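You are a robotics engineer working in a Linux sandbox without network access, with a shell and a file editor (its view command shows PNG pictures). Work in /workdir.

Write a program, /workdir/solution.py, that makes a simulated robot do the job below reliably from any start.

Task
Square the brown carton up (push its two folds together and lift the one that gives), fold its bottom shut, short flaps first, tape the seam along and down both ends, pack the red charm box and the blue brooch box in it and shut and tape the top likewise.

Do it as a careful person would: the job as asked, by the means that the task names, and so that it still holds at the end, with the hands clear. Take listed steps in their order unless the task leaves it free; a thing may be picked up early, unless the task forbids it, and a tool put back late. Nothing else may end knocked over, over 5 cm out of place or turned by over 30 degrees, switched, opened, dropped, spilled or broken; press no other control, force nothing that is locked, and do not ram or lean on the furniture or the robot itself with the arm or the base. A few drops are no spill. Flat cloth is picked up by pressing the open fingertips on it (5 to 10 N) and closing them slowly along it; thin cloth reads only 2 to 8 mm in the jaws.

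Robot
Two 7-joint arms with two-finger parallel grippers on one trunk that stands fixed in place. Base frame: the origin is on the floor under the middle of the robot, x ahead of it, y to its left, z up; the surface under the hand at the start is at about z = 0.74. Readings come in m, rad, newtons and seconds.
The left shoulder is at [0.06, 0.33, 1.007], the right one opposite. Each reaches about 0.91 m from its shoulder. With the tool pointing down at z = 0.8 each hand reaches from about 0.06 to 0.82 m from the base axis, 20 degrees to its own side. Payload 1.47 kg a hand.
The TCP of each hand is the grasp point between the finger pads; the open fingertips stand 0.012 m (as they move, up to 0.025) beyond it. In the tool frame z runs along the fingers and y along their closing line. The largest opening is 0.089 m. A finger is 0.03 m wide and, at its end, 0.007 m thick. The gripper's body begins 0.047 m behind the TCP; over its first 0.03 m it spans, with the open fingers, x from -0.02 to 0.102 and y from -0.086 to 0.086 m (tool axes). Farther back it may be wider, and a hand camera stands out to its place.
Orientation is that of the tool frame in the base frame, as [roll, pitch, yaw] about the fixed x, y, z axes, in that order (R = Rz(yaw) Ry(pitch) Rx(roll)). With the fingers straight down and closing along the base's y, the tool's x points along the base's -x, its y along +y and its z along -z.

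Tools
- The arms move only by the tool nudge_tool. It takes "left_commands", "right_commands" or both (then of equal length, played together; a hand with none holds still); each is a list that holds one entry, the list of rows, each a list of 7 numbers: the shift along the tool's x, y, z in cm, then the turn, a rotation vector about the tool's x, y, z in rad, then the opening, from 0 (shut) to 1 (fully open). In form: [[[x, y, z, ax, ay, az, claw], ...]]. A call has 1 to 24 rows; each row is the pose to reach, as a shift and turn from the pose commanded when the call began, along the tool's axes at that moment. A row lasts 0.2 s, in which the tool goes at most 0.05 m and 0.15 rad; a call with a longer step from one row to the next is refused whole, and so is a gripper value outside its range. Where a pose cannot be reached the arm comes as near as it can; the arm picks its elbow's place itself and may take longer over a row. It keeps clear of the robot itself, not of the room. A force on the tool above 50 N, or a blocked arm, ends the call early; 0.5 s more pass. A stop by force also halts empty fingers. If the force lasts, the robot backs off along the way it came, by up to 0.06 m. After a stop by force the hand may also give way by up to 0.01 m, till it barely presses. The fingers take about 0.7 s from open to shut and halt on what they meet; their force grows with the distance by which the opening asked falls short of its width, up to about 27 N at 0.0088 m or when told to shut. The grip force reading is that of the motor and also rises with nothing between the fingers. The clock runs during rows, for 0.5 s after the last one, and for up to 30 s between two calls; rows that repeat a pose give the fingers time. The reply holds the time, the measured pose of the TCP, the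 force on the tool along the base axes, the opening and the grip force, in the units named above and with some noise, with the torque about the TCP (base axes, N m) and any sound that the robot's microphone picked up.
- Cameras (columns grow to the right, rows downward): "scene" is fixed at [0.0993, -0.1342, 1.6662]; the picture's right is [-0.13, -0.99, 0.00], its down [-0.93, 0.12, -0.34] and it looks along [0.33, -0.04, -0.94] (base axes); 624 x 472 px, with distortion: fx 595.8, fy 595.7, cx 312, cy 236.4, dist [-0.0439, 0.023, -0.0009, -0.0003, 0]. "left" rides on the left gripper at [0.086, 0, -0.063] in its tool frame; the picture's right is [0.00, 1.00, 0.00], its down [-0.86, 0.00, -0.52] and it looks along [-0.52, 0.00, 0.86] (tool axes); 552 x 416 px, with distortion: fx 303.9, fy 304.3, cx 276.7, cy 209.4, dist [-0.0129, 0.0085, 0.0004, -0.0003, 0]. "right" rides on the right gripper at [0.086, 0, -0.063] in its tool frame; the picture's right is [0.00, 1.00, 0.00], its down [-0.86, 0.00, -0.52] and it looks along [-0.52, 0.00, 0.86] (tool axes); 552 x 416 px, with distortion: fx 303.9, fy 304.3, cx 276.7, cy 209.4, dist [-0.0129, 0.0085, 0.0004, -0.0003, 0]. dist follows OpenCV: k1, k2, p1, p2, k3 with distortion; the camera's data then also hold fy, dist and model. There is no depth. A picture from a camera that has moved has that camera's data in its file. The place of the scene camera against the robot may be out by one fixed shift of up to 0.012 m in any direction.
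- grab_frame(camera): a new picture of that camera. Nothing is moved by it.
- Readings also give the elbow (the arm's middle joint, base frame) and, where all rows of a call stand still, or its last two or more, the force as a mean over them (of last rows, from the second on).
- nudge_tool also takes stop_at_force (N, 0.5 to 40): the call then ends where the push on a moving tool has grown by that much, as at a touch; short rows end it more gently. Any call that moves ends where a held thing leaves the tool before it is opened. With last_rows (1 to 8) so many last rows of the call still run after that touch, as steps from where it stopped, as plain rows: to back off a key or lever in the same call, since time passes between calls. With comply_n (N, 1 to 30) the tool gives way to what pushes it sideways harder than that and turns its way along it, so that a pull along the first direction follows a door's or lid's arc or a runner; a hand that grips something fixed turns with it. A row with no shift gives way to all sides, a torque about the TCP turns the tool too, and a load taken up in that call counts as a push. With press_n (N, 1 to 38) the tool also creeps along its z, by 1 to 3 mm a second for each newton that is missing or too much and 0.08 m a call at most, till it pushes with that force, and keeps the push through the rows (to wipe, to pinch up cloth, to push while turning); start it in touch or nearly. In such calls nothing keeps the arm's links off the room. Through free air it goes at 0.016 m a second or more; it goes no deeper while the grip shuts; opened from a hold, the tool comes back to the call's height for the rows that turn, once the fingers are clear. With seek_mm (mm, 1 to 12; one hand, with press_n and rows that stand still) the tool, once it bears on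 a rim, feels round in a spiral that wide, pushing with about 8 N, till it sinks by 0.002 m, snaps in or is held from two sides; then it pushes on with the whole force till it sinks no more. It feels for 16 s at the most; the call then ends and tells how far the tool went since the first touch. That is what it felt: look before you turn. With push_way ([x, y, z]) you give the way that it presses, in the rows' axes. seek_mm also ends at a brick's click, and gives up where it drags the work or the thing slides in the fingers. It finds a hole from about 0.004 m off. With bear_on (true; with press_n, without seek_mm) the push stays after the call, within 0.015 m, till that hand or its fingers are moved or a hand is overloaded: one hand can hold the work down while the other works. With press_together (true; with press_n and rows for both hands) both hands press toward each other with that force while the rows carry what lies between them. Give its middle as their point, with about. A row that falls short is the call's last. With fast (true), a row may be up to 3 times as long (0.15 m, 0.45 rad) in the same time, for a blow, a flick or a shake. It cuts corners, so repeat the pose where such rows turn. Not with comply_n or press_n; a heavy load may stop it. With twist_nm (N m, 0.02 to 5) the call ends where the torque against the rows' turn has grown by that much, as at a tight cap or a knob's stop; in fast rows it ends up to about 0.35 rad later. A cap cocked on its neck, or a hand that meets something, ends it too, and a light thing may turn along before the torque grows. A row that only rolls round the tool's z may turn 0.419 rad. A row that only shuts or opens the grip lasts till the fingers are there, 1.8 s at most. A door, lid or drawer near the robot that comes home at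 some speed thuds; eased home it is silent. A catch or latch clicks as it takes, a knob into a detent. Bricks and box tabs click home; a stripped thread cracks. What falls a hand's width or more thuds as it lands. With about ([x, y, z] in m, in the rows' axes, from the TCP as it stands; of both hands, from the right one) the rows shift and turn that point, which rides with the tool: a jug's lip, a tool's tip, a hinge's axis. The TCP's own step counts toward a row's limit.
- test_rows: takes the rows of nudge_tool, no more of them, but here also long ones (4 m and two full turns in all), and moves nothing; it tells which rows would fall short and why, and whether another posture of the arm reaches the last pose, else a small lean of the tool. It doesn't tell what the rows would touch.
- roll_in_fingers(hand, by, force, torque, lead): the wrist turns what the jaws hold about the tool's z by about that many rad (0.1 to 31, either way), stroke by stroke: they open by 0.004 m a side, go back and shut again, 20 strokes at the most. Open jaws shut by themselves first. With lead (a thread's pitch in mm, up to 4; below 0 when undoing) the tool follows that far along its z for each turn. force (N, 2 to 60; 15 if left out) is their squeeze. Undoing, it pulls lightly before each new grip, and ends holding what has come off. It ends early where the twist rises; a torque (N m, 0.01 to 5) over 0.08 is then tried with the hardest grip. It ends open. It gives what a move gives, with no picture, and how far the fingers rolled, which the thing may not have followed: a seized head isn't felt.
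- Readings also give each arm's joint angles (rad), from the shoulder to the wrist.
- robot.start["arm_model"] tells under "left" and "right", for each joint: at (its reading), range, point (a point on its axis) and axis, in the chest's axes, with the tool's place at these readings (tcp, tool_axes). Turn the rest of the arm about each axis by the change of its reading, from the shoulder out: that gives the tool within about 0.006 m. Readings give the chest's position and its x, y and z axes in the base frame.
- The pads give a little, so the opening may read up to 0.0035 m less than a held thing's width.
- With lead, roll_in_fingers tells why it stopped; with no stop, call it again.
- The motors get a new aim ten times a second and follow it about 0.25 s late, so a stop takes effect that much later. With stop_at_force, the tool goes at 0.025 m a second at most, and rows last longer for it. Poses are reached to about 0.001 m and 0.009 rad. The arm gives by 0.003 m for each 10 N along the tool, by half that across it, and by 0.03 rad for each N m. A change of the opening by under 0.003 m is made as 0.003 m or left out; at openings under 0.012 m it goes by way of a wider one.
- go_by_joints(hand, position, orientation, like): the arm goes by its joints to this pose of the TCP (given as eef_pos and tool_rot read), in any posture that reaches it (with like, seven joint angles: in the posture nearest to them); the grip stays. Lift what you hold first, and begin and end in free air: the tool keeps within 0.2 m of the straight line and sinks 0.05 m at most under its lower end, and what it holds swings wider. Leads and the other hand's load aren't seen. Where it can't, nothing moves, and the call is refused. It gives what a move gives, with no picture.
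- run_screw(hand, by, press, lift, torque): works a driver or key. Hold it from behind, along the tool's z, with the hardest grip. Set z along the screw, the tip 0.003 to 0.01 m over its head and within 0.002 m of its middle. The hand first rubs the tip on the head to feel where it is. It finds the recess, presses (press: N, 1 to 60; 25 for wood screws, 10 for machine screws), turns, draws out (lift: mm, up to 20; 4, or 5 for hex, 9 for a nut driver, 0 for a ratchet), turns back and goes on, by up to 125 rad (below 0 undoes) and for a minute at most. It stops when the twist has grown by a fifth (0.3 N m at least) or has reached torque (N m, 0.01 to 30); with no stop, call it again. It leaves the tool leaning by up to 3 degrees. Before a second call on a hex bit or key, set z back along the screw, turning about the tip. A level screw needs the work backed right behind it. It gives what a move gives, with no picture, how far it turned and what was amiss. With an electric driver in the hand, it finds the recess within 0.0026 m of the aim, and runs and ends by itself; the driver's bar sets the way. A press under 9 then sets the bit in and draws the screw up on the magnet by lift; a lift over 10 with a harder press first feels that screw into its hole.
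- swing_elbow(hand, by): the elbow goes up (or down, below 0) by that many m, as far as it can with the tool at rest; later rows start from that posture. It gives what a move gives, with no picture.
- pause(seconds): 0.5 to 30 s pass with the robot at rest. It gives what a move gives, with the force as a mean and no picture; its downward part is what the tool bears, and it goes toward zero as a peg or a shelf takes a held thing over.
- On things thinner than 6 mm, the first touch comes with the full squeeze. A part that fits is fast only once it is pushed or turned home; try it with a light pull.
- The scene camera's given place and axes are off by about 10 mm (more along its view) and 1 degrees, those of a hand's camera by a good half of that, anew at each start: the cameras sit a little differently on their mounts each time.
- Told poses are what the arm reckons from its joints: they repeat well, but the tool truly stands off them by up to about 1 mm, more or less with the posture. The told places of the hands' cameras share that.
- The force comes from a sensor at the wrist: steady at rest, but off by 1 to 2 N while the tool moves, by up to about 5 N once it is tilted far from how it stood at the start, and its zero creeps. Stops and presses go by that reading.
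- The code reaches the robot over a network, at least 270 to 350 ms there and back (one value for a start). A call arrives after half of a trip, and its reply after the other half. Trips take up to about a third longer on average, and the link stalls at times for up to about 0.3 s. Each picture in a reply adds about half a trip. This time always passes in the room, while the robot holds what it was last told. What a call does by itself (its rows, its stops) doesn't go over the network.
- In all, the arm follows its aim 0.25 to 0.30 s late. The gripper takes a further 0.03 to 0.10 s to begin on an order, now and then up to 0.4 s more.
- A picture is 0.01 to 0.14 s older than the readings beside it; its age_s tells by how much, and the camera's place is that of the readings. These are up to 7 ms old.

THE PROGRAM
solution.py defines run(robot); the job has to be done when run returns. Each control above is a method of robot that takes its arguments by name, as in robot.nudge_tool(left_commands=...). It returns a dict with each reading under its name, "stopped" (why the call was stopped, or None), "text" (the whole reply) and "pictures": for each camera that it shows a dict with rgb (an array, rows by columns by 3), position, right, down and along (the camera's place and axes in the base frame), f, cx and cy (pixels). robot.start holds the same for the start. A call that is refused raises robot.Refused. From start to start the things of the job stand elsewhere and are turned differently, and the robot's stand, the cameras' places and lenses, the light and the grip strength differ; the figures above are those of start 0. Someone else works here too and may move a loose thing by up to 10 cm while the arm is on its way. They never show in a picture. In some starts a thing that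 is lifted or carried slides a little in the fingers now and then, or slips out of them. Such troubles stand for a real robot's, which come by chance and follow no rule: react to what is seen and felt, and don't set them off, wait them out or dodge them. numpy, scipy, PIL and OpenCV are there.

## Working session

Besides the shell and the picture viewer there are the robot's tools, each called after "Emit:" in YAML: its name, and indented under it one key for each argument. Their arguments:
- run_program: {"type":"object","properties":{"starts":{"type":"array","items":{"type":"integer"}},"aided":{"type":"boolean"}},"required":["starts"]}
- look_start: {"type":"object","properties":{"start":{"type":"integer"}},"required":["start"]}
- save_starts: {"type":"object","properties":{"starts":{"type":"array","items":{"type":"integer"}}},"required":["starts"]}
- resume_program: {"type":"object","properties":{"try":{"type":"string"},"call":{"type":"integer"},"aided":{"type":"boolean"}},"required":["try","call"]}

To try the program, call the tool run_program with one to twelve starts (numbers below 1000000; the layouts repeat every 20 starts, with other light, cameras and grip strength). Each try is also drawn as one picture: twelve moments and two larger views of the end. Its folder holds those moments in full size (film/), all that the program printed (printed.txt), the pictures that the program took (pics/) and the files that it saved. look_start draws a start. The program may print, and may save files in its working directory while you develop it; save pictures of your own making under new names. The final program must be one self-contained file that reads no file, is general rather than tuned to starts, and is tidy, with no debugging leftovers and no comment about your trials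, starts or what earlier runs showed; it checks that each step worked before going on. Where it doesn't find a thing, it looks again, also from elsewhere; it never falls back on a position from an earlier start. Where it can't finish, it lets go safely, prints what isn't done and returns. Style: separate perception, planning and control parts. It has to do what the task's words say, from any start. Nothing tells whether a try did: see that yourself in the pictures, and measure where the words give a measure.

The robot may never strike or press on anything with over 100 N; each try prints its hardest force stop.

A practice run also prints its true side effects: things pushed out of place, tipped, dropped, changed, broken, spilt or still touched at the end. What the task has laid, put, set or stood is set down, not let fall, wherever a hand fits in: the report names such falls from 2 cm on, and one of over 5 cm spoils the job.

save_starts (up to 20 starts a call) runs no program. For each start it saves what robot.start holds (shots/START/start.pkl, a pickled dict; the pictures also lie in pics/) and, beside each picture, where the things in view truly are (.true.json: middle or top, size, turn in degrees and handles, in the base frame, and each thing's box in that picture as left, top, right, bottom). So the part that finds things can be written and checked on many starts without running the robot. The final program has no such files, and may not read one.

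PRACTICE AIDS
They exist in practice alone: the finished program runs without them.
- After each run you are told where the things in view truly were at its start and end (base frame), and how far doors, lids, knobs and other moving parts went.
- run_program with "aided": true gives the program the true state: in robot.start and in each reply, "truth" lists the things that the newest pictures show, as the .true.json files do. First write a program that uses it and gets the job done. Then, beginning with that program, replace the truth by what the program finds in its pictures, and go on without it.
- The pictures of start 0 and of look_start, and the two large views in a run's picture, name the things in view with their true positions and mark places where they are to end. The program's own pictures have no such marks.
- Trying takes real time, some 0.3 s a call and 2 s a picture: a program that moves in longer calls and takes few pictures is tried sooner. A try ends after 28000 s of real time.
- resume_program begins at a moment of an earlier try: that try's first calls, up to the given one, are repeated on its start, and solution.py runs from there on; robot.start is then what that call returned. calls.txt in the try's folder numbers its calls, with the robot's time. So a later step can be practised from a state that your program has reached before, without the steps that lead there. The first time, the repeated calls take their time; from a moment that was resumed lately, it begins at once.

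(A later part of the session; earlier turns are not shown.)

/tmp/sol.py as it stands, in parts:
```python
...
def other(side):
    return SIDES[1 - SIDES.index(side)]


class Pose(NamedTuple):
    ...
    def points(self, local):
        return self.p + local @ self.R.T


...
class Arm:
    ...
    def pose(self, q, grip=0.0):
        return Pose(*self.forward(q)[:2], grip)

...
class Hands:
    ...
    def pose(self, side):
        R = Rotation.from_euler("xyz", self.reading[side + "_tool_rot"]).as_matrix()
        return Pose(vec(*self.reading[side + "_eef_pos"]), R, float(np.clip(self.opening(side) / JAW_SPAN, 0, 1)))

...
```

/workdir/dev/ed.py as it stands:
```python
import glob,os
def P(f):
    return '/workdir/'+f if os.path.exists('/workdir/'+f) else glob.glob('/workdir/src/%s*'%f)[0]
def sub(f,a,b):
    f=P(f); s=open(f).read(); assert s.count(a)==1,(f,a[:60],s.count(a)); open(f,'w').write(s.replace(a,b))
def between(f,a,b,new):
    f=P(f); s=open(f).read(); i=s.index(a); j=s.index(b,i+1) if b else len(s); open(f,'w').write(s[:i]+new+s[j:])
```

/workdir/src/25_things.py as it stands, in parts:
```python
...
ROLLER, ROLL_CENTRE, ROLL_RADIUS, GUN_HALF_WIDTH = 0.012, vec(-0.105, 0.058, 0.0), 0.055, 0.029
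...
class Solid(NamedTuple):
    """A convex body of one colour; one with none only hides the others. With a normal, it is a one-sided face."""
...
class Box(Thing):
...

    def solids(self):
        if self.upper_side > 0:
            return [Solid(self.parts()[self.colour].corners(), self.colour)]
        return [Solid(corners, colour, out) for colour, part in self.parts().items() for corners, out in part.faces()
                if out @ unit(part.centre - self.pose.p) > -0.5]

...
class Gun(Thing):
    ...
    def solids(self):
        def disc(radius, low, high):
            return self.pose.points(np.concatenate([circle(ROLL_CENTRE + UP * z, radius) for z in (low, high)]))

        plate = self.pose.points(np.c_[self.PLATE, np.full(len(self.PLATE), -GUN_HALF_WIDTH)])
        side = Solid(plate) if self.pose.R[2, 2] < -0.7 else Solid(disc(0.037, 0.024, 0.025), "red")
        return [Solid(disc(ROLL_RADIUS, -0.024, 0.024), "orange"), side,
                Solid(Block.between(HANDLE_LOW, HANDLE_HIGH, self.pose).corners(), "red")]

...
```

```bash
cd /workdir && for s in 174 167; do echo "== $s"; grep -v "sk[0-9]" runs/102_start$s/log.txt | grep -v "red box\|blue box" | cut -c1-150 | tail -62; done
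```

```text
== 174
   #616 at tape gun cost 1.24 {'r': ()} err -1,2,0/0.9 
   #619 see tape gun s0.68 err -1,1,0/2.3 up [0. 0. 1.] at [ 0.675 -0.379] 9
[15] tape the top #621 t=1087 real 1531 cpu 76
   #636 held tape gun s0.59 d [ 3.  0. -6.] [0.  0.8 0. ] err 1,2,-2/-17.7
     #642 bear l 11.2/12.0 in 3 by 5 o46.5 
     #646 bear r 5.5/5.8 in 0 by 0 o22.0 rip1
     #647 bear r 5.5/5.8 in 0 by 0 o22.0 rip2
     #648 bear r 5.1/5.8 in 0 by 0 o22.0 rip3
     #652 bear r 7.8/8.0 in 2 by 4 o22.0 rip1
     #653 bear r 8.3/8.0 in 0 by 0 o22.0 rip3
     #661 bear r 7.4/8.0 in 0 by 0 o22.0 rip3
     #662 bear r 7.2/8.0 in 0 by 0 o22.0 rip5
     #663 bear r 6.8/8.0 in 0 by 0 o22.0 rip7
     #672 bear l 10.7/12.0 in 2 by 8 o0.0 
     #676 bear r 5.1/5.8 in 1 by 3 o22.0 rip1
     #678 bear r 5.5/5.8 in 1 by 1 o22.0 rip2
   #679 nudge_tool  heard: rip, snap, rip
     #679 bear r 5.1/5.8 in 0 by 0 o22.0 rip4
   #680 nudge_tool  heard: snap
   #692 DROP tape gun leg 1 hop 4/5 at [ 0.633 -0.292  0.93 ]
   Could not tape the top yet: the right arm did not get through: TESTDROP held thing left
   #692 saved 26
   #701 see tape gun s0.96 err 0,2,0/0.5 up [0. 0. 1.] at [ 0.727 -0.373] 24
   #701 tape 1 ???
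   #708 tape -1 ???
   #715 tape 0 yyyyyyyyyy
   #715 tape 1 yyy
   #715 tape -1 yyy
[16] put the tape gun back #715 t=1255 real 1850 cpu 78
   #723 at tape gun cost 0.59 {'r': ()} err -1,2,0/0.2 
   #734 go_by_joints stopped (right hand): the held thing left the tool; the commanded pose heard: thud
Could not put the tape gun back yet: the right arm did not get through: stopped (right hand): the held thing left the tool; the commanded pose is now 
   #734 saved 27
   #742 see tape gun s0.21 err -7,44,3/2.2 up [ 0.4 -0.9  0. ] at [ 0.709 -0.486] 5
   #745 see tape gun s0.20 err -7,44,3/2.4 up [ 0.4 -0.9  0. ] at [ 0.708 -0.485] 5
   #786 see tape gun s0.00 err 16,62,-21/21.2 up [ 0.  0. -1.] at [ 0.726 -0.374] 24
Could not put the tape gun back yet: the tape gun was not found
   #786 saved 28
   #789 see tape gun s0.19 err -6,43,3/2.2 up [ 0.4 -0.9  0. ] at [ 0.709 -0.486] 5
   #792 see tape gun s0.19 err -6,44,3/3.0 up [ 0.4 -0.9  0. ] at [ 0.709 -0.484] 6
   #831 see tape gun s0.00 err 16,62,-21/21.2 up [ 0.  0. -1.] at [ 0.726 -0.374] 24
Could not put the tape gun back yet: the tape gun was not found
   #831 saved 29
   #834 see tape gun s0.20 err -6,44,3/3.1 up [ 0.4 -0.9  0. ] at [ 0.709 -0.484] 6
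   #837 see tape gun s0.21 err -6,43,3/2.1 up [ 0.4 -0.9  0. ] at [ 0.71  -0.487] 5
   #872 see tape gun s0.00 err 16,62,-21/21.2 up [ 0.  0. -1.] at [ 0.726 -0.374] 24
Could not put the tape gun back yet: the tape gun was not found
   #872 saved 30
FAIL #875 reach)),
               key=lambda sighting: sighting.support, default=Sighting(thing, 0.0))
  File "solution.py", line 1100, in <genexpr>
    return max((refine(views, guess) for guess in guesses + [thing] * bool(reach)),
                ~~~~~~^^^^^^^^^^^^^^
  File "solution.py", line 1065, in refine
    change, support = fit_outline(views, lambda x: thing.varied(x).solids(), thing.doubts())
                      ~~~~~~~~~~~^^^^^^^^^^^^^^^^^^^^^^^^^^^^^^^^^^^^^^^^^^^^^^^^^^^^^^^^^^^
  File "solution.py", line 1043, in fit_outline
    shapes = np.array([np.concatenate([solid.vertices for solid in solids_for((x + nudge) * doubts)])
                       for nudge in np.r_[np.zeros((1, len(x))), 0.01 * np.eye(len(x))]])
ValueError: setting an array element with a sequence. The requested array has an inhomogeneous shape after 1 dimensions. The detected shape was (7,) +

end #875 t=1518 real 2213
== 167
   #552 see tape gun s0.64 err 2,2,0/0.5 up [ 0.4 -0.9  0. ] at [ 0.643 -0.416] 3
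   #557 at tape gun cost 0.18 {'r': (1, 0, 0.022, 0)} err 3,-0,0/-0.6 
   #560 see tape gun s0.15 err 6,-1,0/-0.5 up [ 0.4 -0.9  0. ] at [ 0.646 -0.421] 1
Could not put the tape gun back yet: the tape gun has moved
   #561 saved 25
   #568 see tape gun s0.62 err 2,2,0/0.5 up [ 0.4 -0.9  0. ] at [ 0.643 -0.416] 3
   #573 at tape gun cost 0.18 {'r': (1, 0, 0.022, 0)} err 3,-0,0/-0.6 
   #584 see tape gun s0.90 err 1,2,0/1.4 up [0. 0. 1.] at [ 0.671 -0.53 ] -14
   #591 at tape gun cost 1.07 {'r': ()} err 1,1,0/1.1 
   #594 see tape gun s0.57 err 1,-0,0/2.5 up [0. 0. 1.] at [ 0.673 -0.53 ] -12
   #600 held tape gun s0.43 d [3. 0. 1.] [ 0.  -1.5  0. ] err 3,0,-0/-0.2
   #603 nudge_tool stopped in row 11 (right hand): the force on the tool changed by as mu
   #612 see tape gun s0.92 err 1,3,0/1.5 up [0. 0. 1.] at [ 0.707 -0.47 ] 10
[8] turn its top up #612 t=1044 real 1434 cpu 58
     #628 bear l 9.0/9.0 in 1 by 1 o54.0 
     #659 bear l 9.8/9.0 in 1 by 1 o54.0 
[9] set it ready for packing #672 t=1162 real 1599 cpu 84
   #705 nudge_tool  heard: thud
   #706 saved 26
   #735 at carton cost 0.55 {'l': (-1, 1)} err 0,0,2/0.2 
   #739 nudge_tool stopped in row 12 (left hand): the force on the tool changed by as muc
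   #782 nudge_tool  heard: thud
   #783 saved 27
   #809 at carton cost 0.49 {'l': (-1, 1)} err -1,0,2/0.3 
   #813 nudge_tool stopped in row 12 (left hand): the force on the tool changed by as muc
[12] fold the top's short flaps #824 t=1422 real 1951 cpu 101
   #837 at carton cost 0.53 {'l': (-1,), 'r': (1,)} err -1,-0,2/0.1 
[13] fold the top's long flaps #856 t=1480 real 2032 cpu 102
   #883 at carton cost 0.56 {'l': (1,), 'r': (-1,)} err -0,-0,2/-0.3 
[14] take the tape gun #901 t=1570 real 2163 cpu 119
   #909 at tape gun cost 0.65 {'r': ()} err 1,2,0/1.3 
   #912 see tape gun s0.58 err 1,1,0/2.8 up [0. 0. 1.] at [ 0.708 -0.469] 12
[15] tape the top #914 t=1593 real 2190 cpu 119
   #933 held tape gun s0.57 d [ 1.  0. -7.] [ 0.   1.8 -0. ] err -0,1,-1/-8.0
     #940 bear l 10.8/12.0 in 4 by 6 o59.6 
     #944 bear r 5.9/5.8 in 0 by 0 o22.1 rip1
     #945 bear r 5.1/5.8 in 0 by 0 o22.5 rip2
     #946 bear r 5.6/5.8 in 0 by 0 o22.5 rip3
     #949 bear r 7.1/8.0 in 1 by 3 o22.1 rip1
     #950 bear r 7.9/8.0 in 0 by 0 o22.1 rip2
     #957 bear r 7.4/8.0 in 0 by 0 o22.1 rip3
     #959 bear r 8.5/8.0 in 1 by 1 o22.1 rip6
     #960 bear r 8.4/8.0 in 0 by 0 o22.1 rip8
     #969 bear l 10.6/12.0 in 3 by 9 o0.0 
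     #972 bear r 5.7/5.8 in 0 by 0 o22.1 rip1
     #973 bear r 5.2/5.8 in 0 by 0 o22.1 rip2
   #974 nudge_tool  heard: rip, snap, rip
     #974 bear r 6.0/5.8 in 0 by 0 o22.1 rip4
   #975 nudge_tool  heard: snap
   #984 DROP tape gun leg 1 hop 2/6 at [ 0.537 -0.278  1.077]
   Could not tape the top yet: the right arm did not get through: TESTDROP held thing left
   #984 saved 28
   #991 tape 1 ???
   #995 tape -1 ???
   #1001 tape 0 yyyyyyyyyy
   #1001 tape 1 yyy
   #1001 tape -1 yyy
[16] put the tape gun back #1001 t=1748 real 2479 cpu 120
   #1010 held tape gun s0.48 d [  4.   0. -25.] [-0.   5.8  0. ] err 2,1,0/0.4
   #1013 nudge_tool stopped in row 14 (right hand): the force on the tool changed by as mu
   #1023 see tape gun s0.90 err 1,2,0/1.5 up [0. 0. 1.] at [ 0.707 -0.468] 11
end #1023 t=1784 real 2527
```

```bash
cd /workdir && cat dev/ld.py; cat dev/t_right.py; cat dev/t_tilt.py; sed -n 1,200p dev/harness.py | cut -c1-260
```

```text
import sys,pickle,time,glob,json,os
exec(''.join(open(f).read() for f in sorted(glob.glob('/workdir/src/[1-8]*.py'))))
np.set_printoptions(precision=3,suppress=True,linewidth=200)
SURV=sorted(glob.glob('/workdir/runs/03[012]_start*/survey.pkl'),key=lambda f:int(f.split('start')[1].split('/')[0]))
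def start(s): return pickle.load(open('/workdir/shots/%d/start.pkl'%s,'rb'))
def shot_truth(s):
    T={}
    for f in glob.glob('/workdir/shots/%d/pics/*.true.json'%s):
        d=json.load(open(f)); T.update({t['name']:t for t in (d['things'] if isinstance(d,dict) else d)})
    return T
def survey(f,cal=True):
    s=int(f.split('start')[1].split('/')[0]); data,T=pickle.load(open(f,'rb')); T={**shot_truth(s),**T}
    views=[View(*d) for d in data]
    if cal:
        c=f[:-4]+'_cal.pkl'
        if not os.path.exists(c): pickle.dump({k:tuple(v) for k,v in calibrate(views).items()},open(c,'wb'))
        fx={k:Pose(*v) for k,v in pickle.load(open(c,'rb')).items()}
        for c in fx:
            own=[v for v in views if v.camera==c]
            for v in own: v.correct(fx[c],(0,0))
            g=table_tint(own)
            for v in own: v.correct(fx[c],g)
    return s,views,T
def show(ims,cols=3,scale=1,name='a'):
    w=max(i.shape[1] for i in ims); h=max(i.shape[0] for i in ims); ims=[np.pad(i,((0,h-i.shape[0]),(0,w-i.shape[1]),(0,0))) for i in ims]
    ims+=[ims[0]*0]*(-len(ims)%cols); o=np.vstack([np.hstack(ims[k:k+cols]) for k in range(0,len(ims),cols)])
    cv2.imwrite('/workdir/view/%s.png'%name,cv2.resize(o[:,:,::-1],None,fx=scale,fy=scale,interpolation=cv2.INTER_AREA))
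class Fake:
    def __init__(s,st): s.start=st
exec(open('/workdir/dev/pt.py').read())
def setup(r,k):
    s=state(r,k); return s['job'],Planner(Hands(Fake({**start(0),**s['extra']})).arms)
CASES=(('097_start200/',25,431),('097_start206/',25,248),('097_start211/',28,772),('097_start213/',26,550),('097_start202/',30,746),('097_start218/',24,323))
def case(r,k,n):
    J,P=setup(r,k); W=J['world']; g={**W.things,**J['lost']}['tape gun']
    s=follow_up([rec(r,m)['view'] for m in range(n-2,n+1)],W,[J['homes']['tape gun']],True); W.things['tape gun']=s.thing
    return J,P,W,s
if __name__=='__main__':
  for c in CASES:
    J,P,W,s=case(*c); gun=s.thing; T=Tactics(P,W); home=J['homes']['tape gun']
    print(c[0],'s%.2f'%s.support,gun.propped,gun.pose.p,'%.0f'%gun.yaw,gun.pose.R[2],'room %.3f'%W.room_around(gun))
    tr=[(d[0],t.choice,round(float(t.cost),1)) for d in SIDES for t in P.tracks(d,partial(righting,[gun]*12),list(itertools.product(BOTH_WAYS,(-30,0,20,40),(0.022,0.07))),W.blocks('tape gun'),gun.blocks(),seeds=8)]
    print('   in place',{t[:2]:t[2] for t in tr[::-1]})
exec(open('/workdir/dev/pt.py').read())
@dataclass(frozen=True)
class PG(Gun):
    def varied(self,x):
        R=from_rotvec(x[3:]); c=self.pose.points(ROLL_CENTRE)
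        return replace(self,pose=Pose(c+x[:3]+R@(self.pose.p-c),R@self.pose.R))
    def doubts(self): return vec(.02,.02,.02,.2,.2,.2)
def props(gun):
    out=[]
    for roll in (0,90,180,-90):
        for pitch,z in ((0,0.015),(25,0),(-25,0),(55,0),(0,0.1)):
            g=PG(Pose(gun.pose.p,turn(UP,gun.yaw)@turn(Y,pitch)@turn(X,roll)))
            out.append(replace(g,pose=g.pose.shifted(UP*(TABLE+z-g.skin()[:,2].min()))))
    return out
if __name__=='__main__':
  ims=[]
  for r,n in (('097_start200/',431),('097_start206/',248),('097_start211/',772),('097_start213/',550),('097_start202/',746),('097_start218/',263)):
    D=[rec(r,k) for k in range(n-2,n+1)]; W=D[0]['world']; g=Gun.lying(); views=[d['view'].without(distractions(W,g)) for d in D]; T={k:v for m in ns(r) if n-90<m<=n for k,v in rec(r,m)['T'].items()}
    t=time.time(); flat=max((find(views,u,W.table) for u in g.upsets()),key=lambda s:s.support); t1=time.time()
    S=sorted((find(views,u,W.table) for u in props(g)),key=lambda s:4*bare_share(views,s.thing)-s.support)
    print(r,'flat %.2f'%flat.support,'%.0f s %.0f s'%(t1-t,time.time()-t1))
    for s in S[:3]: print('   %.2f %.2f'%(s.support,bare_share(views,s.thing)),err_(s.thing,T),s.thing.pose.R[2])
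    ims+=[draw(v,S[0].thing) for v in views]
  show(ims[:12],3,0.8)


# ---------------- dev harness ----------------
import pickle,base64,io,time,traceback,zlib
np.set_printoptions(precision=3,suppress=True,linewidth=200)
G_=globals()
class Pk_(pickle.Pickler):
    def persistent_id(s,o):
        n=getattr(o,'__name__',None)
        return n if isinstance(n,str) and callable(o) and G_.get(n) is o and getattr(o,'__module__','')==G_['Pose'].__module__ else None
class Un_(pickle.Unpickler):
    def persistent_load(s,n): return Held_ if n=='Held' else G_.get(n)
class Held_(tuple):
    def __new__(c,*a): return Held(*a[:2],a[2] if len(a)>2 else 0.55 if a[0].name=="tape gun" else 1.0)
def dumps_(o): b=io.BytesIO(); Pk_(b).dump(o); return b.getvalue()
def loads_(b): return Un_(io.BytesIO(b)).load()
class Proxy_:
    def __init__(s,r,n,extra): s.r=r; s.n=n; s.start={**extra,**r.start}; s.Refused=r.Refused; s.T={}; s.last=s.start; s.live={}
    def __getattr__(s,k):
        def f(**a):
            s.n+=1
            try: rep=getattr(s.r,k)(**a)
            except s.Refused as e:
                print('   #%d REFUSED'%s.n,k,str(e)[:80],*([a['hand'],vec(*s.last[a['hand']+'_joint angles']),vec(*a['like']),'other',vec(*s.last[other(a['hand'])+'_joint angles'])] if k=='go_by_joints' else [])); raise
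            s.last={**s.last,**rep}
            t=rep.get('truth') or []; s.live={x['name']:x for x in (t['things'] if isinstance(t,dict) else t)}; s.T.update(s.live)
            h=[l for l in rep['text'].split('\n') if l.startswith('heard')]
            open('q.txt','a').write('%d %s %s\n'%(s.n,k,' '.join(str(x) for d in SIDES for x in [*s.last[d+'_joint angles'],*s.last[d+'_wrist_force'],s.last[d+'_opening']])))
            odd=[l for l in rep['text'].split('\n') if l and not l.startswith(('left_','right_','clock','chest','heard','stopped','truth')) and k!='grab_frame']
            if odd: open('odd.txt','a').write('%d %s\n'%(s.n,' | '.join(odd)[:400]))
            if rep['stopped'] or (h and set(h[0][6:].replace(',','').split())-{'rip'}): print('   #%d %s'%(s.n,k),(rep['stopped'] or '')[:70],*h)
            return rep
        return f
def angles_(T):
    g=lambda n:'%.0f'%T['brown carton '+n]['now'] if 'brown carton '+n in T else '?'
    fl=[','.join(g('%s %s flap'%(w,e)) for w in ('left','right','front','back')).replace('-0','0') for e in ('bottom','top')]
    c=T.get('brown carton',{'centre':[0,0]})['centre']
    return 'sk%s %s @%.0f,%.0f'%(g('left wall'),' '.join(e+f for e,f in zip('BT',fl) if set(f)-set('01,?')),c[0]*1000,c[1]*1000)
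def err_(th,T):
    n={'carton':'brown carton','red box':'red charm box','blue box':'blue brooch box','tape gun':'red tape gun'}[th.name]
    if n not in T: return '?'
    c=vec(*T[n]['centre'])
    if th.name=='carton':
        w=th.panels()[[6,9]].mean(1); p=w[norm(w-c).argmin()]; dy=wrap(th.yaw-T[n]['yaw'],90)
    elif th.name=='tape gun': p=th.pose.points(vec(-0.1415,0.0505,0)); dy=wrap(th.yaw-T[n]['yaw'])
    else: p=th.pose.p; dy=wrap(th.yaw-T[n]['yaw']+90,180)
    return '%.0f,%.0f,%.0f/%.1f'%(*(p-c)*1000,dy)
def desc_(c): return '%.0f,%.0f,%.0f sk%.0f %s'%(*c.pose.p[:2]*1000,c.yaw,c.skew,','.join('%.0f'%a for a in c.flaps[c.upper_end]) if c.upper_end else '')
def save_(job,k):
    if not job.world: return
    s=dict(k=k,clock=job.hands.reading['clock'],n=job.hands.robot.n,job={a:getattr(job,a) for a in vars(job) if a not in('hands','planner','eyes','mover','worker','views','approach','troubles')},
           hands={a:getattr(job.hands,a) for a in('aim','load')},eyes={a:getattr(job.eyes,a) for a in('mounts','greys')},
           mover={a:getattr(job.mover,a) for a in('standing_by',)},random=job.planner.random,
           extra={a:job.hands.robot.start[a] for a in('arm_model','chest position','chest axes')})
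    open('state_%02d.pkl'%k,'wb').write(dumps_(s))
def spy_(job,R):
    view0=job.hands.view; log=[]
    def view(camera,pic):
        hulls=[job.hands.arms[s].hull(job.hands.joints(s),hand_spheres(job.hands.pose(s).grip)) for s in SIDES]
        d={**pic,'rgb':cv2.imencode('.png',np.asarray(pic['rgb'],np.uint8))[1]}
        rec=dict(n=R.n,camera=camera,pic=d,spheres=np.concatenate([np.c_[c,r] for c,r in hulls]),T=dict(R.live),world=job.world,held=job.held,tools={s:job.hands.pose(s) for s in SIDES},mounts=job.eyes.mounts,greys=job.eyes.greys)
        open('v%04d.pkl'%R.n,'wb').write(dumps_(rec)); return view0(camera,pic)
    job.hands.view=view
    def wrapg(name,fmt):
        f=G_[name]
        def g(*a,**k):
            r=f(*a,**k); m=fmt(r,*a,**k)
            if m: print('   #%d'%R.n,m)
            return r
        G_[name]=g
    def seen(r,*a,**k):
        if __import__('sys')._getframe(2).f_code.co_name=='close_in': return 'last %s s%.2f d%.0f'%(r.thing.name,r.support,r.thing.distance(a[2][0])*1000)
        if r.thing.name=='carton': return 'see %s s%.2f err %s | %s'%(desc_(r.thing),r.support,err_(r.thing,R.T),angles_(R.T) if R.T else '')
        if r.support<enough_support(r.thing)+0.1 or r.thing.distance(a[2][0])>0.006: return 'see %s s%.2f err %s up %s at %s %.0f'%(r.thing.name,r.support,err_(r.thing,R.T),r.thing.pose.R[2].round(1),r.thing.pose.p[:2],r.thing.yaw)
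    wrapg('follow_up',seen)
    wrapg('tape_shown',lambda r,v,c,e=0:'tape %d %s'%(e,''.join({True:'y',False:'N',None:'?'}[x] for x in r)))
    wrapg('refine_held',lambda r,v,th,pinch:'held %s s%.2f d %s %s err %s'%(th.name,r.support,(th.pose.inverse().carry(r.thing.pose).p*1000).round(0),np.degrees(to_rotvec(th.pose.R.T@r.thing.pose.R)).round(1),err_(r.thing,R.T)))
    ap=job.approach
    def approach(name,planning):
        t0=time.time(); plan,paths=ap(name,planning); th=job.world.things[name]
        print('   #%d at %s cost %.2f %s err %s %s'%(R.n,name,plan.cost,{s[0]:t.choice for s,t in plan.tracks.items() if len(str(t.choice))<50},err_(th,R.T),'-> '+desc_(plan.goal) if isinstance(plan.goal,Carton) else '')); return plan,paths
    job.approach=approach
    be=job.hands.bear
    def bear(ways,force,unloaded,give):
        n=R.n; p={s:job.hands.aim[s].p for s in ways}; r=be(ways,force,unloaded,give); s=list(ways)[0]
        print('     #%d bear %s %.1f/%.1f in %d by %.0f o%.1f %s'%(R.n,s[0],r,force,R.n-n,(job.hands.aim[s].p-p[s])@ways[s]*1000,job.hands.opening(s)*1000,'rip%d'%job.hands.heard.count('rip') if s in job.held else '')); return r
    job.hands.bear=bear
    if VERB_:
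        pl=job.worker.play
        def play(paths,*st,**k):
            if len(st)>1 and any(x+'*' in VERB_ for x in st):
                for x in st: play(paths,x,**k)
                return
            if st[0]+'*' in VERB_:
                for i in range(len(next(iter(paths.values()))[st[0]])): play({s:{st[0]+'.':[p[st[0]][i]]} for s,p in paths.items()},st[0]+'.',**k)
                return
            try: return pl(paths,*st,**k)
            finally:
                H=job.hands
                if st[-1] in VERB_ or st[-1][-1]==".": print('     #%d %s'%(R.n,st[-1]),*('%s F%s e%s o%.1f'%(s[0],H.force(s).round(1),((H.pose(s).p-H.aim[s].p)*1000).round(0),H.opening(s)*1000) for s in paths),angles_(R.T) if R.T else '')
        job.worker.play=play
def run(robot):
    import builtins
    def print_(*a):
        with open('log.txt','a') as f: builtins.print(*a,file=f)
        if str(a[0])[:4] in('Coul','Not ','FAIL','end '): builtins.print(' '.join(map(str,a))[:600 if a[0][:4]=='FAIL' else 130])
    G_['print']=print_
    S=min((loads_(zlib.decompress(base64.b64decode(s))) for s in STATE_),key=lambda S:abs(S.get('clock',0)-robot.start['clock'])) if STATE_ else None
    R=Proxy_(robot,S['n'] if S else 0,S['extra'] if S else {}); job=Job(R); k0=0
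    if S:
        k0=S['k']; vars(job).update(S['job']); vars(job.hands).update(S['hands']); vars(job.eyes).update(S['eyes']); vars(job.mover).update(S['mover']); job.planner.random=S['random']; job.adopt(job.world); job.packed=[Box.lying(b.split()[0]) if isinstance(b,s
        for d,h in job.held.items(): job.mover.cares[d]=carrying_cares(h.grasp,job.world.table)
        if S['job'].get('gun_home'): job.homes['tape gun']=S['job']['gun_home']
    spy_(job,R); t0=time.time()
    if 'PRE_' in G_: PRE_(job,R)
    if 'EXP_' in G_: return EXP_(job,R)
    if S and S.get('rec'): job.recover()
    for k,(name,step) in enumerate(job.steps()):
        if k<k0: continue
        if k: save_(job,k)
        if k>=(END_ if END_>0 else k0-END_): break
        print('[%d] %s #%d t=%.0f real %.0f cpu %.0f'%(k,name,R.n,job.hands.reading['clock'],time.time()-t0,time.process_time()))
        try:
            if hasattr(job,'attempt') and RETRY_:
                if not job.attempt(name,step): job.give_up(); break
            else: step()
        except Exception as e:
            print('FAIL #%d'%R.n,repr(e) if isinstance(e,Setback) else traceback.format_exc()[-900:]); break
    else: save_(job,17)
    print('end #%d t=%.0f real %.0f'%(R.n,job.hands.reading['clock'],time.time()-t0))
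```

View /workdir/runs/102_start174/film.png

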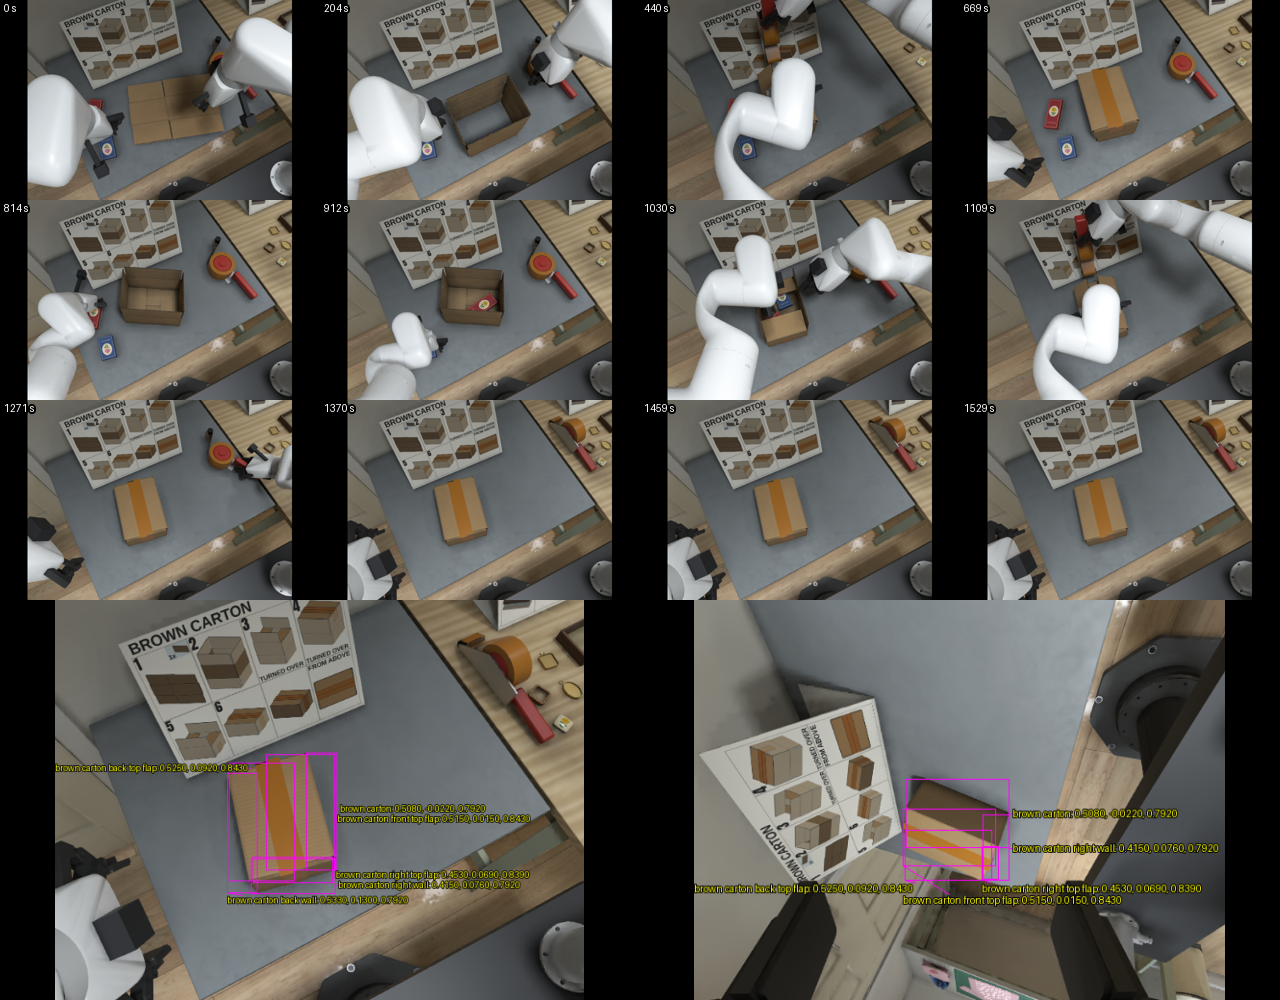

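```bash
cd /workdir && python3 - <<'E'
exec(open('dev/ed.py').read())
sub('25_','''        plate = self.pose.points(np.c_[self.PLATE, np.full(len(self.PLATE), -GUN_HALF_WIDTH)])
        side = Solid(plate) if self.pose.R[2, 2] < -0.7 else Solid(disc(0.037, 0.024, 0.025), "red")
''','''        hub = disc(0.037, 0.024, 0.025)
        plate = self.pose.points(np.resize([(*corner, -GUN_HALF_WIDTH) for corner in self.PLATE], hub.shape))
        side = Solid(plate) if self.pose.R[2, 2] < -0.7 else Solid(hub, "red")
''')
sub('25_','''    def solids(self):
        def disc(radius, low, high):
''','''    def solids(self):
        """Either its hub or its plate is in view; both have as many vertices, so a fit can go from one to the other."""
        def disc(radius, low, high):
''')
E
awk 'length>120' src/*.py
for s in 167; do echo "== $s"; grep -v "sk[0-9]" runs/102_start$s/log.txt | grep -v "red box\|blue box\| bear " | cut -c1-150 | sed -n '/^\[5\]/,/^\[8\]/p'; done
```

```text
== 167
[5] take the tape gun #215 t=382 real 559 cpu 34
   #222 at tape gun cost 0.63 {'r': ()} err 1,1,0/0.9 
   #225 see tape gun s0.57 err 1,-0,0/2.8 up [0. 0. 1.] at [ 0.711 -0.469] 10
[6] tape the bottom #227 t=403 real 579 cpu 34
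   #242 held tape gun s0.52 d [ 2.  0. -9.] [-0.   2.5  0. ] err -0,1,-1/-0.2
   #288 nudge_tool  heard: snap
   #295 nudge_tool  heard: thud
   #296 DROP tape gun leg 1 hop 1/6 at [ 0.439 -0.416  1.058]
   Could not tape the bottom yet: the right arm did not get through: TESTDROP held thing left
   #296 saved 21
   #301 see tape gun s0.61 err 2,-0,-2/0.7 up [ 0.  0. -1.] at [ 0.589 -0.321] -37
   #301 tape 1 y??
   #308 tape -1 ???
   #316 tape 0 yyyyyyyyyy
   #316 tape 1 yyy
   #316 tape -1 yyy
[7] put the tape gun back #316 t=564 real 865 cpu 37
   #330 at tape gun cost 0.99 {'r': (1, 0, 0.022, 0)} err -2,1,-2/0.2 
   #333 see tape gun s0.12 err 4,2,-2/-0.9 up [ 0.  0. -1.] at [ 0.59  -0.323] -39
Could not put the tape gun back yet: the tape gun has moved
   #334 saved 22
   #341 see tape gun s0.57 err 2,-0,-2/1.1 up [ 0.  0. -1.] at [ 0.59 -0.32] -37
   #346 at tape gun cost 0.97 {'r': (1, 0, 0.022, 0)} err -1,0,-2/0.4 
   #358 see tape gun s0.66 err 2,-1,-2/-0.6 up [ 0.  0. -1.] at [ 0.578 -0.246] 30
   #375 at tape gun cost 0.71 {'r': (1, 0, 0.022, 0)} err 1,-3,-2/-2.0 
   #378 see tape gun s0.19 err 2,-0,-2/-2.2 up [ 0.  0. -1.] at [ 0.581 -0.248] 29
Could not put the tape gun back yet: the tape gun has moved
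   #379 saved 23
   #387 see tape gun s0.66 err 2,-1,-2/-0.7 up [ 0.  0. -1.] at [ 0.578 -0.246] 30
   #404 at tape gun cost 0.71 {'r': (1, 0, 0.022, 0)} err 1,-3,-2/-1.9 
   #416 see tape gun s0.69 err 2,0,-2/0.0 up [ 0.  0. -1.] at [ 0.583 -0.264] 34
   #429 see tape gun s0.59 err 2,1,-2/-2.0 up [ 0.  0. -1.] at [ 0.587 -0.266] 32
   #446 at tape gun cost 0.70 {'r': (1, 0, 0.022, 0)} err 1,-2,-2/-0.9 
   #449 see tape gun s0.23 err 3,-0,-2/-0.1 up [ 0.  0. -1.] at [ 0.584 -0.264] 34
   #460 see tape gun s0.64 err 2,-1,-2/-0.7 up [ 0.  0. -1.] at [ 0.589 -0.272] 23
   #477 at tape gun cost 0.75 {'r': (1, 0, 0.022, 0)} err 1,-3,-2/-1.9 
   #480 see tape gun s0.17 err 2,0,-2/-2.0 up [ 0.  0. -1.] at [ 0.592 -0.273] 22
Could not put the tape gun back yet: the tape gun has moved
   #481 saved 24
   #489 see tape gun s0.65 err 2,-1,-2/-0.6 up [ 0.  0. -1.] at [ 0.589 -0.272] 23
   #506 at tape gun cost 0.75 {'r': (1, 0, 0.022, 0)} err 1,-3,-2/-1.9 
   #518 see tape gun s0.65 err 1,1,-2/-1.4 up [ 0.  0. -1.] at [ 0.516 -0.242] 49
   #538 at tape gun cost 0.72 {'r': (1, 0, 0.022, 0)} err 2,-2,-2/-0.9 
   #541 see tape gun s0.28 err 2,-1,-2/0.8 up [ 0.  0. -1.] at [ 0.512 -0.242] 51
   #552 see tape gun s0.64 err 2,2,0/0.5 up [ 0.4 -0.9  0. ] at [ 0.643 -0.416] 3
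   #557 at tape gun cost 0.18 {'r': (1, 0, 0.022, 0)} err 3,-0,0/-0.6 
   #560 see tape gun s0.15 err 6,-1,0/-0.5 up [ 0.4 -0.9  0. ] at [ 0.646 -0.421] 1
Could not put the tape gun back yet: the tape gun has moved
   #561 saved 25
   #568 see tape gun s0.62 err 2,2,0/0.5 up [ 0.4 -0.9  0. ] at [ 0.643 -0.416] 3
   #573 at tape gun cost 0.18 {'r': (1, 0, 0.022, 0)} err 3,-0,0/-0.6 
   #584 see tape gun s0.90 err 1,2,0/1.4 up [0. 0. 1.] at [ 0.671 -0.53 ] -14
   #591 at tape gun cost 1.07 {'r': ()} err 1,1,0/1.1 
   #594 see tape gun s0.57 err 1,-0,0/2.5 up [0. 0. 1.] at [ 0.673 -0.53 ] -12
   #600 held tape gun s0.43 d [3. 0. 1.] [ 0.  -1.5  0. ] err 3,0,-0/-0.2
   #603 nudge_tool stopped in row 11 (right hand): the force on the tool changed by as mu
   #612 see tape gun s0.92 err 1,3,0/1.5 up [0. 0. 1.] at [ 0.707 -0.47 ] 10
[8] turn its top up #612 t=1044 real 1434 cpu 58
```

```bash
cd /workdir && for s in 179 172 ; do echo "== $s"; grep -v "see [0-9]" runs/102_start$s/log.txt | grep -v " bear \|saved" | cut -c1-150 | tail -22; grep "see [0-9]" runs/102_start$s/log.txt | tail -1; done; for s in 202 ; do echo "== $s"; cat runs/102_start$s/log.txt | grep -v " bear " | cut -c1-150 | sed -n '/^\[9\]/,$p' | head -60; done
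```

```text
== 179
[13] fold the top's long flaps #610 t=1033 real 1465 cpu 69
   #617 at carton cost 0.21 {'r': (1, -1)} err 0,2,2/-0.7 -> 487,-152,-146 sk87 70,70,2,1
   #639 at carton cost 0.59 {'l': (-1,), 'r': (1,)} err -0,2,2/0.6 
[14] take the tape gun #656 t=1126 real 1620 cpu 83
   #663 at tape gun cost 0.83 {'r': ()} err -1,3,0/1.3 
   #666 see tape gun s0.52 err -1,2,0/2.6 up [0. 0. 1.] at [ 0.586 -0.572] 3
[15] tape the top #668 t=1147 real 1641 cpu 84
   #677 nudge_tool  heard: thud, thud
   #678 DROP tape gun leg 0 hop 8/12 at [ 0.666 -0.537  1.286]
   Could not tape the top yet: the right arm did not get through: TESTDROP held thing left
   #683 see tape gun s0.46 err 4,91,-498/-9.9 up [ 0.4 -0.9  0. ] at [ 0.68  -0.525] -75
Could not tape the top yet: the hands have no room at the tape gun
   #686 see tape gun s0.46 err 5,91,-498/-9.8 up [ 0.4 -0.9  0. ] at [ 0.681 -0.525] -75
   #695 at carton cost 0.87 {'l': (-1, 55, -20), 'r': (1, 55, 0)} err -1,1,2/0.2 -> 422,-54,-146 sk88 90,90,54,49
   #713 see tape gun s0.49 err 3,-0,0/0.2 up [ 0.4 -0.9  0. ] at [ 0.68  -0.525] -75
Could not tape the top yet: the hands have no room at the tape gun
   #716 see tape gun s0.49 err 3,-0,0/0.2 up [ 0.4 -0.9  0. ] at [ 0.681 -0.525] -75
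Could not tape the top yet: the hands have no room at the tape gun
   #719 see tape gun s0.49 err 3,-0,0/0.2 up [ 0.4 -0.9  0. ] at [ 0.68  -0.525] -75
Could not tape the top yet: the hands have no room at the tape gun
   #722 see tape gun s0.48 err 3,0,0/0.3 up [ 0.4 -0.9  0. ] at [ 0.681 -0.525] -75
end #722 t=1215 real 1762
   #722 see 421,-54,-147 sk88 90,90,56,45 s0.92 err -0,1,2/-0.4 | sk88 B90,90,90,90 T88,89,45,52 @465,-118
== 172
   #262 nudge_tool  heard: thud
   #263 DROP tape gun leg 0 hop 9/10 at [ 0.672 -0.07   0.973]
   Could not tape the bottom yet: the right arm did not get through: TESTDROP held thing left
   #268 see red box s0.95 err -0,-2,0/-0.2 up [0. 0. 1.] at [0.535 0.134] -75
   #268 see tape gun s0.60 err 4,-0,14/5.3 up [-0.   1.  -0.3] at [ 0.683 -0.074] -64
   #280 see tape gun s0.50 err 5,-1,16/3.8 up [ 0.1  1.  -0.3] at [ 0.683 -0.08 ] -65
   #321 see tape gun s0.44 err 13,-0,-7/8.4 up [-0.2  0.9 -0.3] at [ 0.694 -0.062] -61
Could not tape the bottom yet: the tape gun was not found
   #324 see tape gun s0.59 err 4,-2,14/7.4 up [-0.1  1.  -0.2] at [ 0.681 -0.068] -62
Could not tape the bottom yet: the hands have no room at the tape gun
   #327 see tape gun s0.59 err 3,-2,16/8.5 up [-0.2  1.  -0.2] at [ 0.68  -0.063] -61
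   #335 at carton cost 0.51 {'l': (-1, 55, -20), 'r': (1, 55, 0)} err 1,-0,1/-0.2 -> 383,-305,9 sk88 90,90,54,49
   #351 see tape gun s0.52 err 14,-0,-11/7.2 up [-0.1  1.  -0.3] at [ 0.695 -0.067] -62
Could not tape the bottom yet: the hands have no room at the tape gun
   #354 see tape gun s0.52 err 14,-0,-11/7.3 up [-0.1  1.  -0.3] at [ 0.695 -0.067] -62
   #361 at blue box cost 0.29 {'l': (1,)} err -1,0,0/-0.3 
   #372 held blue box s1.00 d [-1.  0. -3.] [ 0.  -1.1 -0. ] err -2,-0,-3/0.5
   #375 nudge_tool stopped in row 16 (left hand): the force on the tool changed by as muc
   #383 see tape gun s0.54 err 11,-3,4/7.5 up [-0.1  1.  -0.3] at [ 0.695 -0.071] -62
Could not tape the bottom yet: the hands have no room at the tape gun
   #386 see tape gun s0.55 err 11,-2,3/7.5 up [-0.1  1.  -0.3] at [ 0.694 -0.07 ] -62
end #386 t=724 real 1031
   #386 see 383,-306,10 sk87 90,90,53,49 s0.82 err 2,-1,1/0.5 | sk87 B89,89,45,52 @391,-381
== 202
[9] set it ready for packing #467 t=851 real 1279 cpu 114
   #472 at carton cost 0.34 {'r': (-1, 1)} err -0,0,2/-0.4 -> 373,-213,88 sk90 2,1,3,3
   #475 see 389,-336,-1 sk90 3,-0,1,2 s0.94 err -1,0,2/-0.6 | sk90 B90,90,90,90 @392,-259
   #486 see 373,-215,88 sk90 3,-0,1,2 s0.90 err -0,-1,2/-0.2 | sk90 B90,90,90,90 @296,-210
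[10] pack the red box #486 t=887 real 1332 cpu 123
   #491 at red box cost 0.85 {'l': (1,)} err -1,1,0/0.3 
   #499 nudge_tool  heard: thud
   #500 DROP red box leg 0 hop 2/4 at [ 0.595 -0.017  0.983]
   Could not pack the red box yet: the left arm did not get through: TESTDROP held thing left
   #500 saved 22
   #506 see 372,-214,88 sk90 3,0,1,2 s0.91 err -0,-0,2/-0.1 | sk90 B90,90,90,90 @296,-210
   #506 see red box s1.00 err -0,0,0/-0.4 up [0. 0. 1.] at [ 0.612 -0.017] 56
Could not pack the red box yet: the hands have no room at the carton
   #506 saved 23
   #509 see 372,-214,88 sk90 2,0,1,2 s0.91 err -0,-0,2/-0.1 | sk90 B90,90,90,90 @296,-210
   #515 at blue box cost 0.21 {'l': (1,)} err -1,1,0/-0.3 
   #523 held blue box s1.00 d [0. 0. 0.] [-0.   1.5  0. ] err -2,0,-0/0.0
   #526 nudge_tool stopped in row 12 (left hand): the force on the tool changed by as muc
   #533 see 372,-214,88 sk90 3,-0,1,2 s0.89 err -0,-1,2/-0.1 | sk90 B90,90,90,90 @296,-210
Could not pack the red box yet: the hands have no room at the carton
   #533 saved 24
   #536 see 372,-214,88 sk90 3,-0,1,2 s0.89 err -0,-1,2/-0.1 | sk90 B90,90,90,90 @296,-210
   #543 at blue box cost 0.35 {'r': (1,)} err -1,0,0/0.1 
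   #554 held blue box s1.00 d [-0.  0. -3.] [-0. -1.  0.] err 1,1,-2/0.1
   #557 nudge_tool stopped in row 14 (right hand): the force on the tool changed by as mu
   #564 see 372,-215,88 sk90 4,-0,1,2 s0.94 err -0,-2,2/-0.3 | sk90 B90,90,90,90 @296,-210
   #564 see blue box s0.76 err -2,-4,0/0.6 up [0. 0. 1.] at [ 0.619 -0.586] 176
Could not pack the red box yet: the hands have no room at the carton
   #564 saved 25
   #567 see 372,-215,88 sk90 4,-1,1,2 s0.94 err -0,-2,2/-0.3 | sk90 B90,90,90,90 @296,-210
Could not pack the red box yet: the hands have no room at the carton
   #567 saved 26
   #570 see 372,-215,88 sk90 4,-1,1,2 s0.94 err -0,-2,2/-0.3 | sk90 B90,90,90,90 @296,-210
end #570 t=1060 real 1684
```

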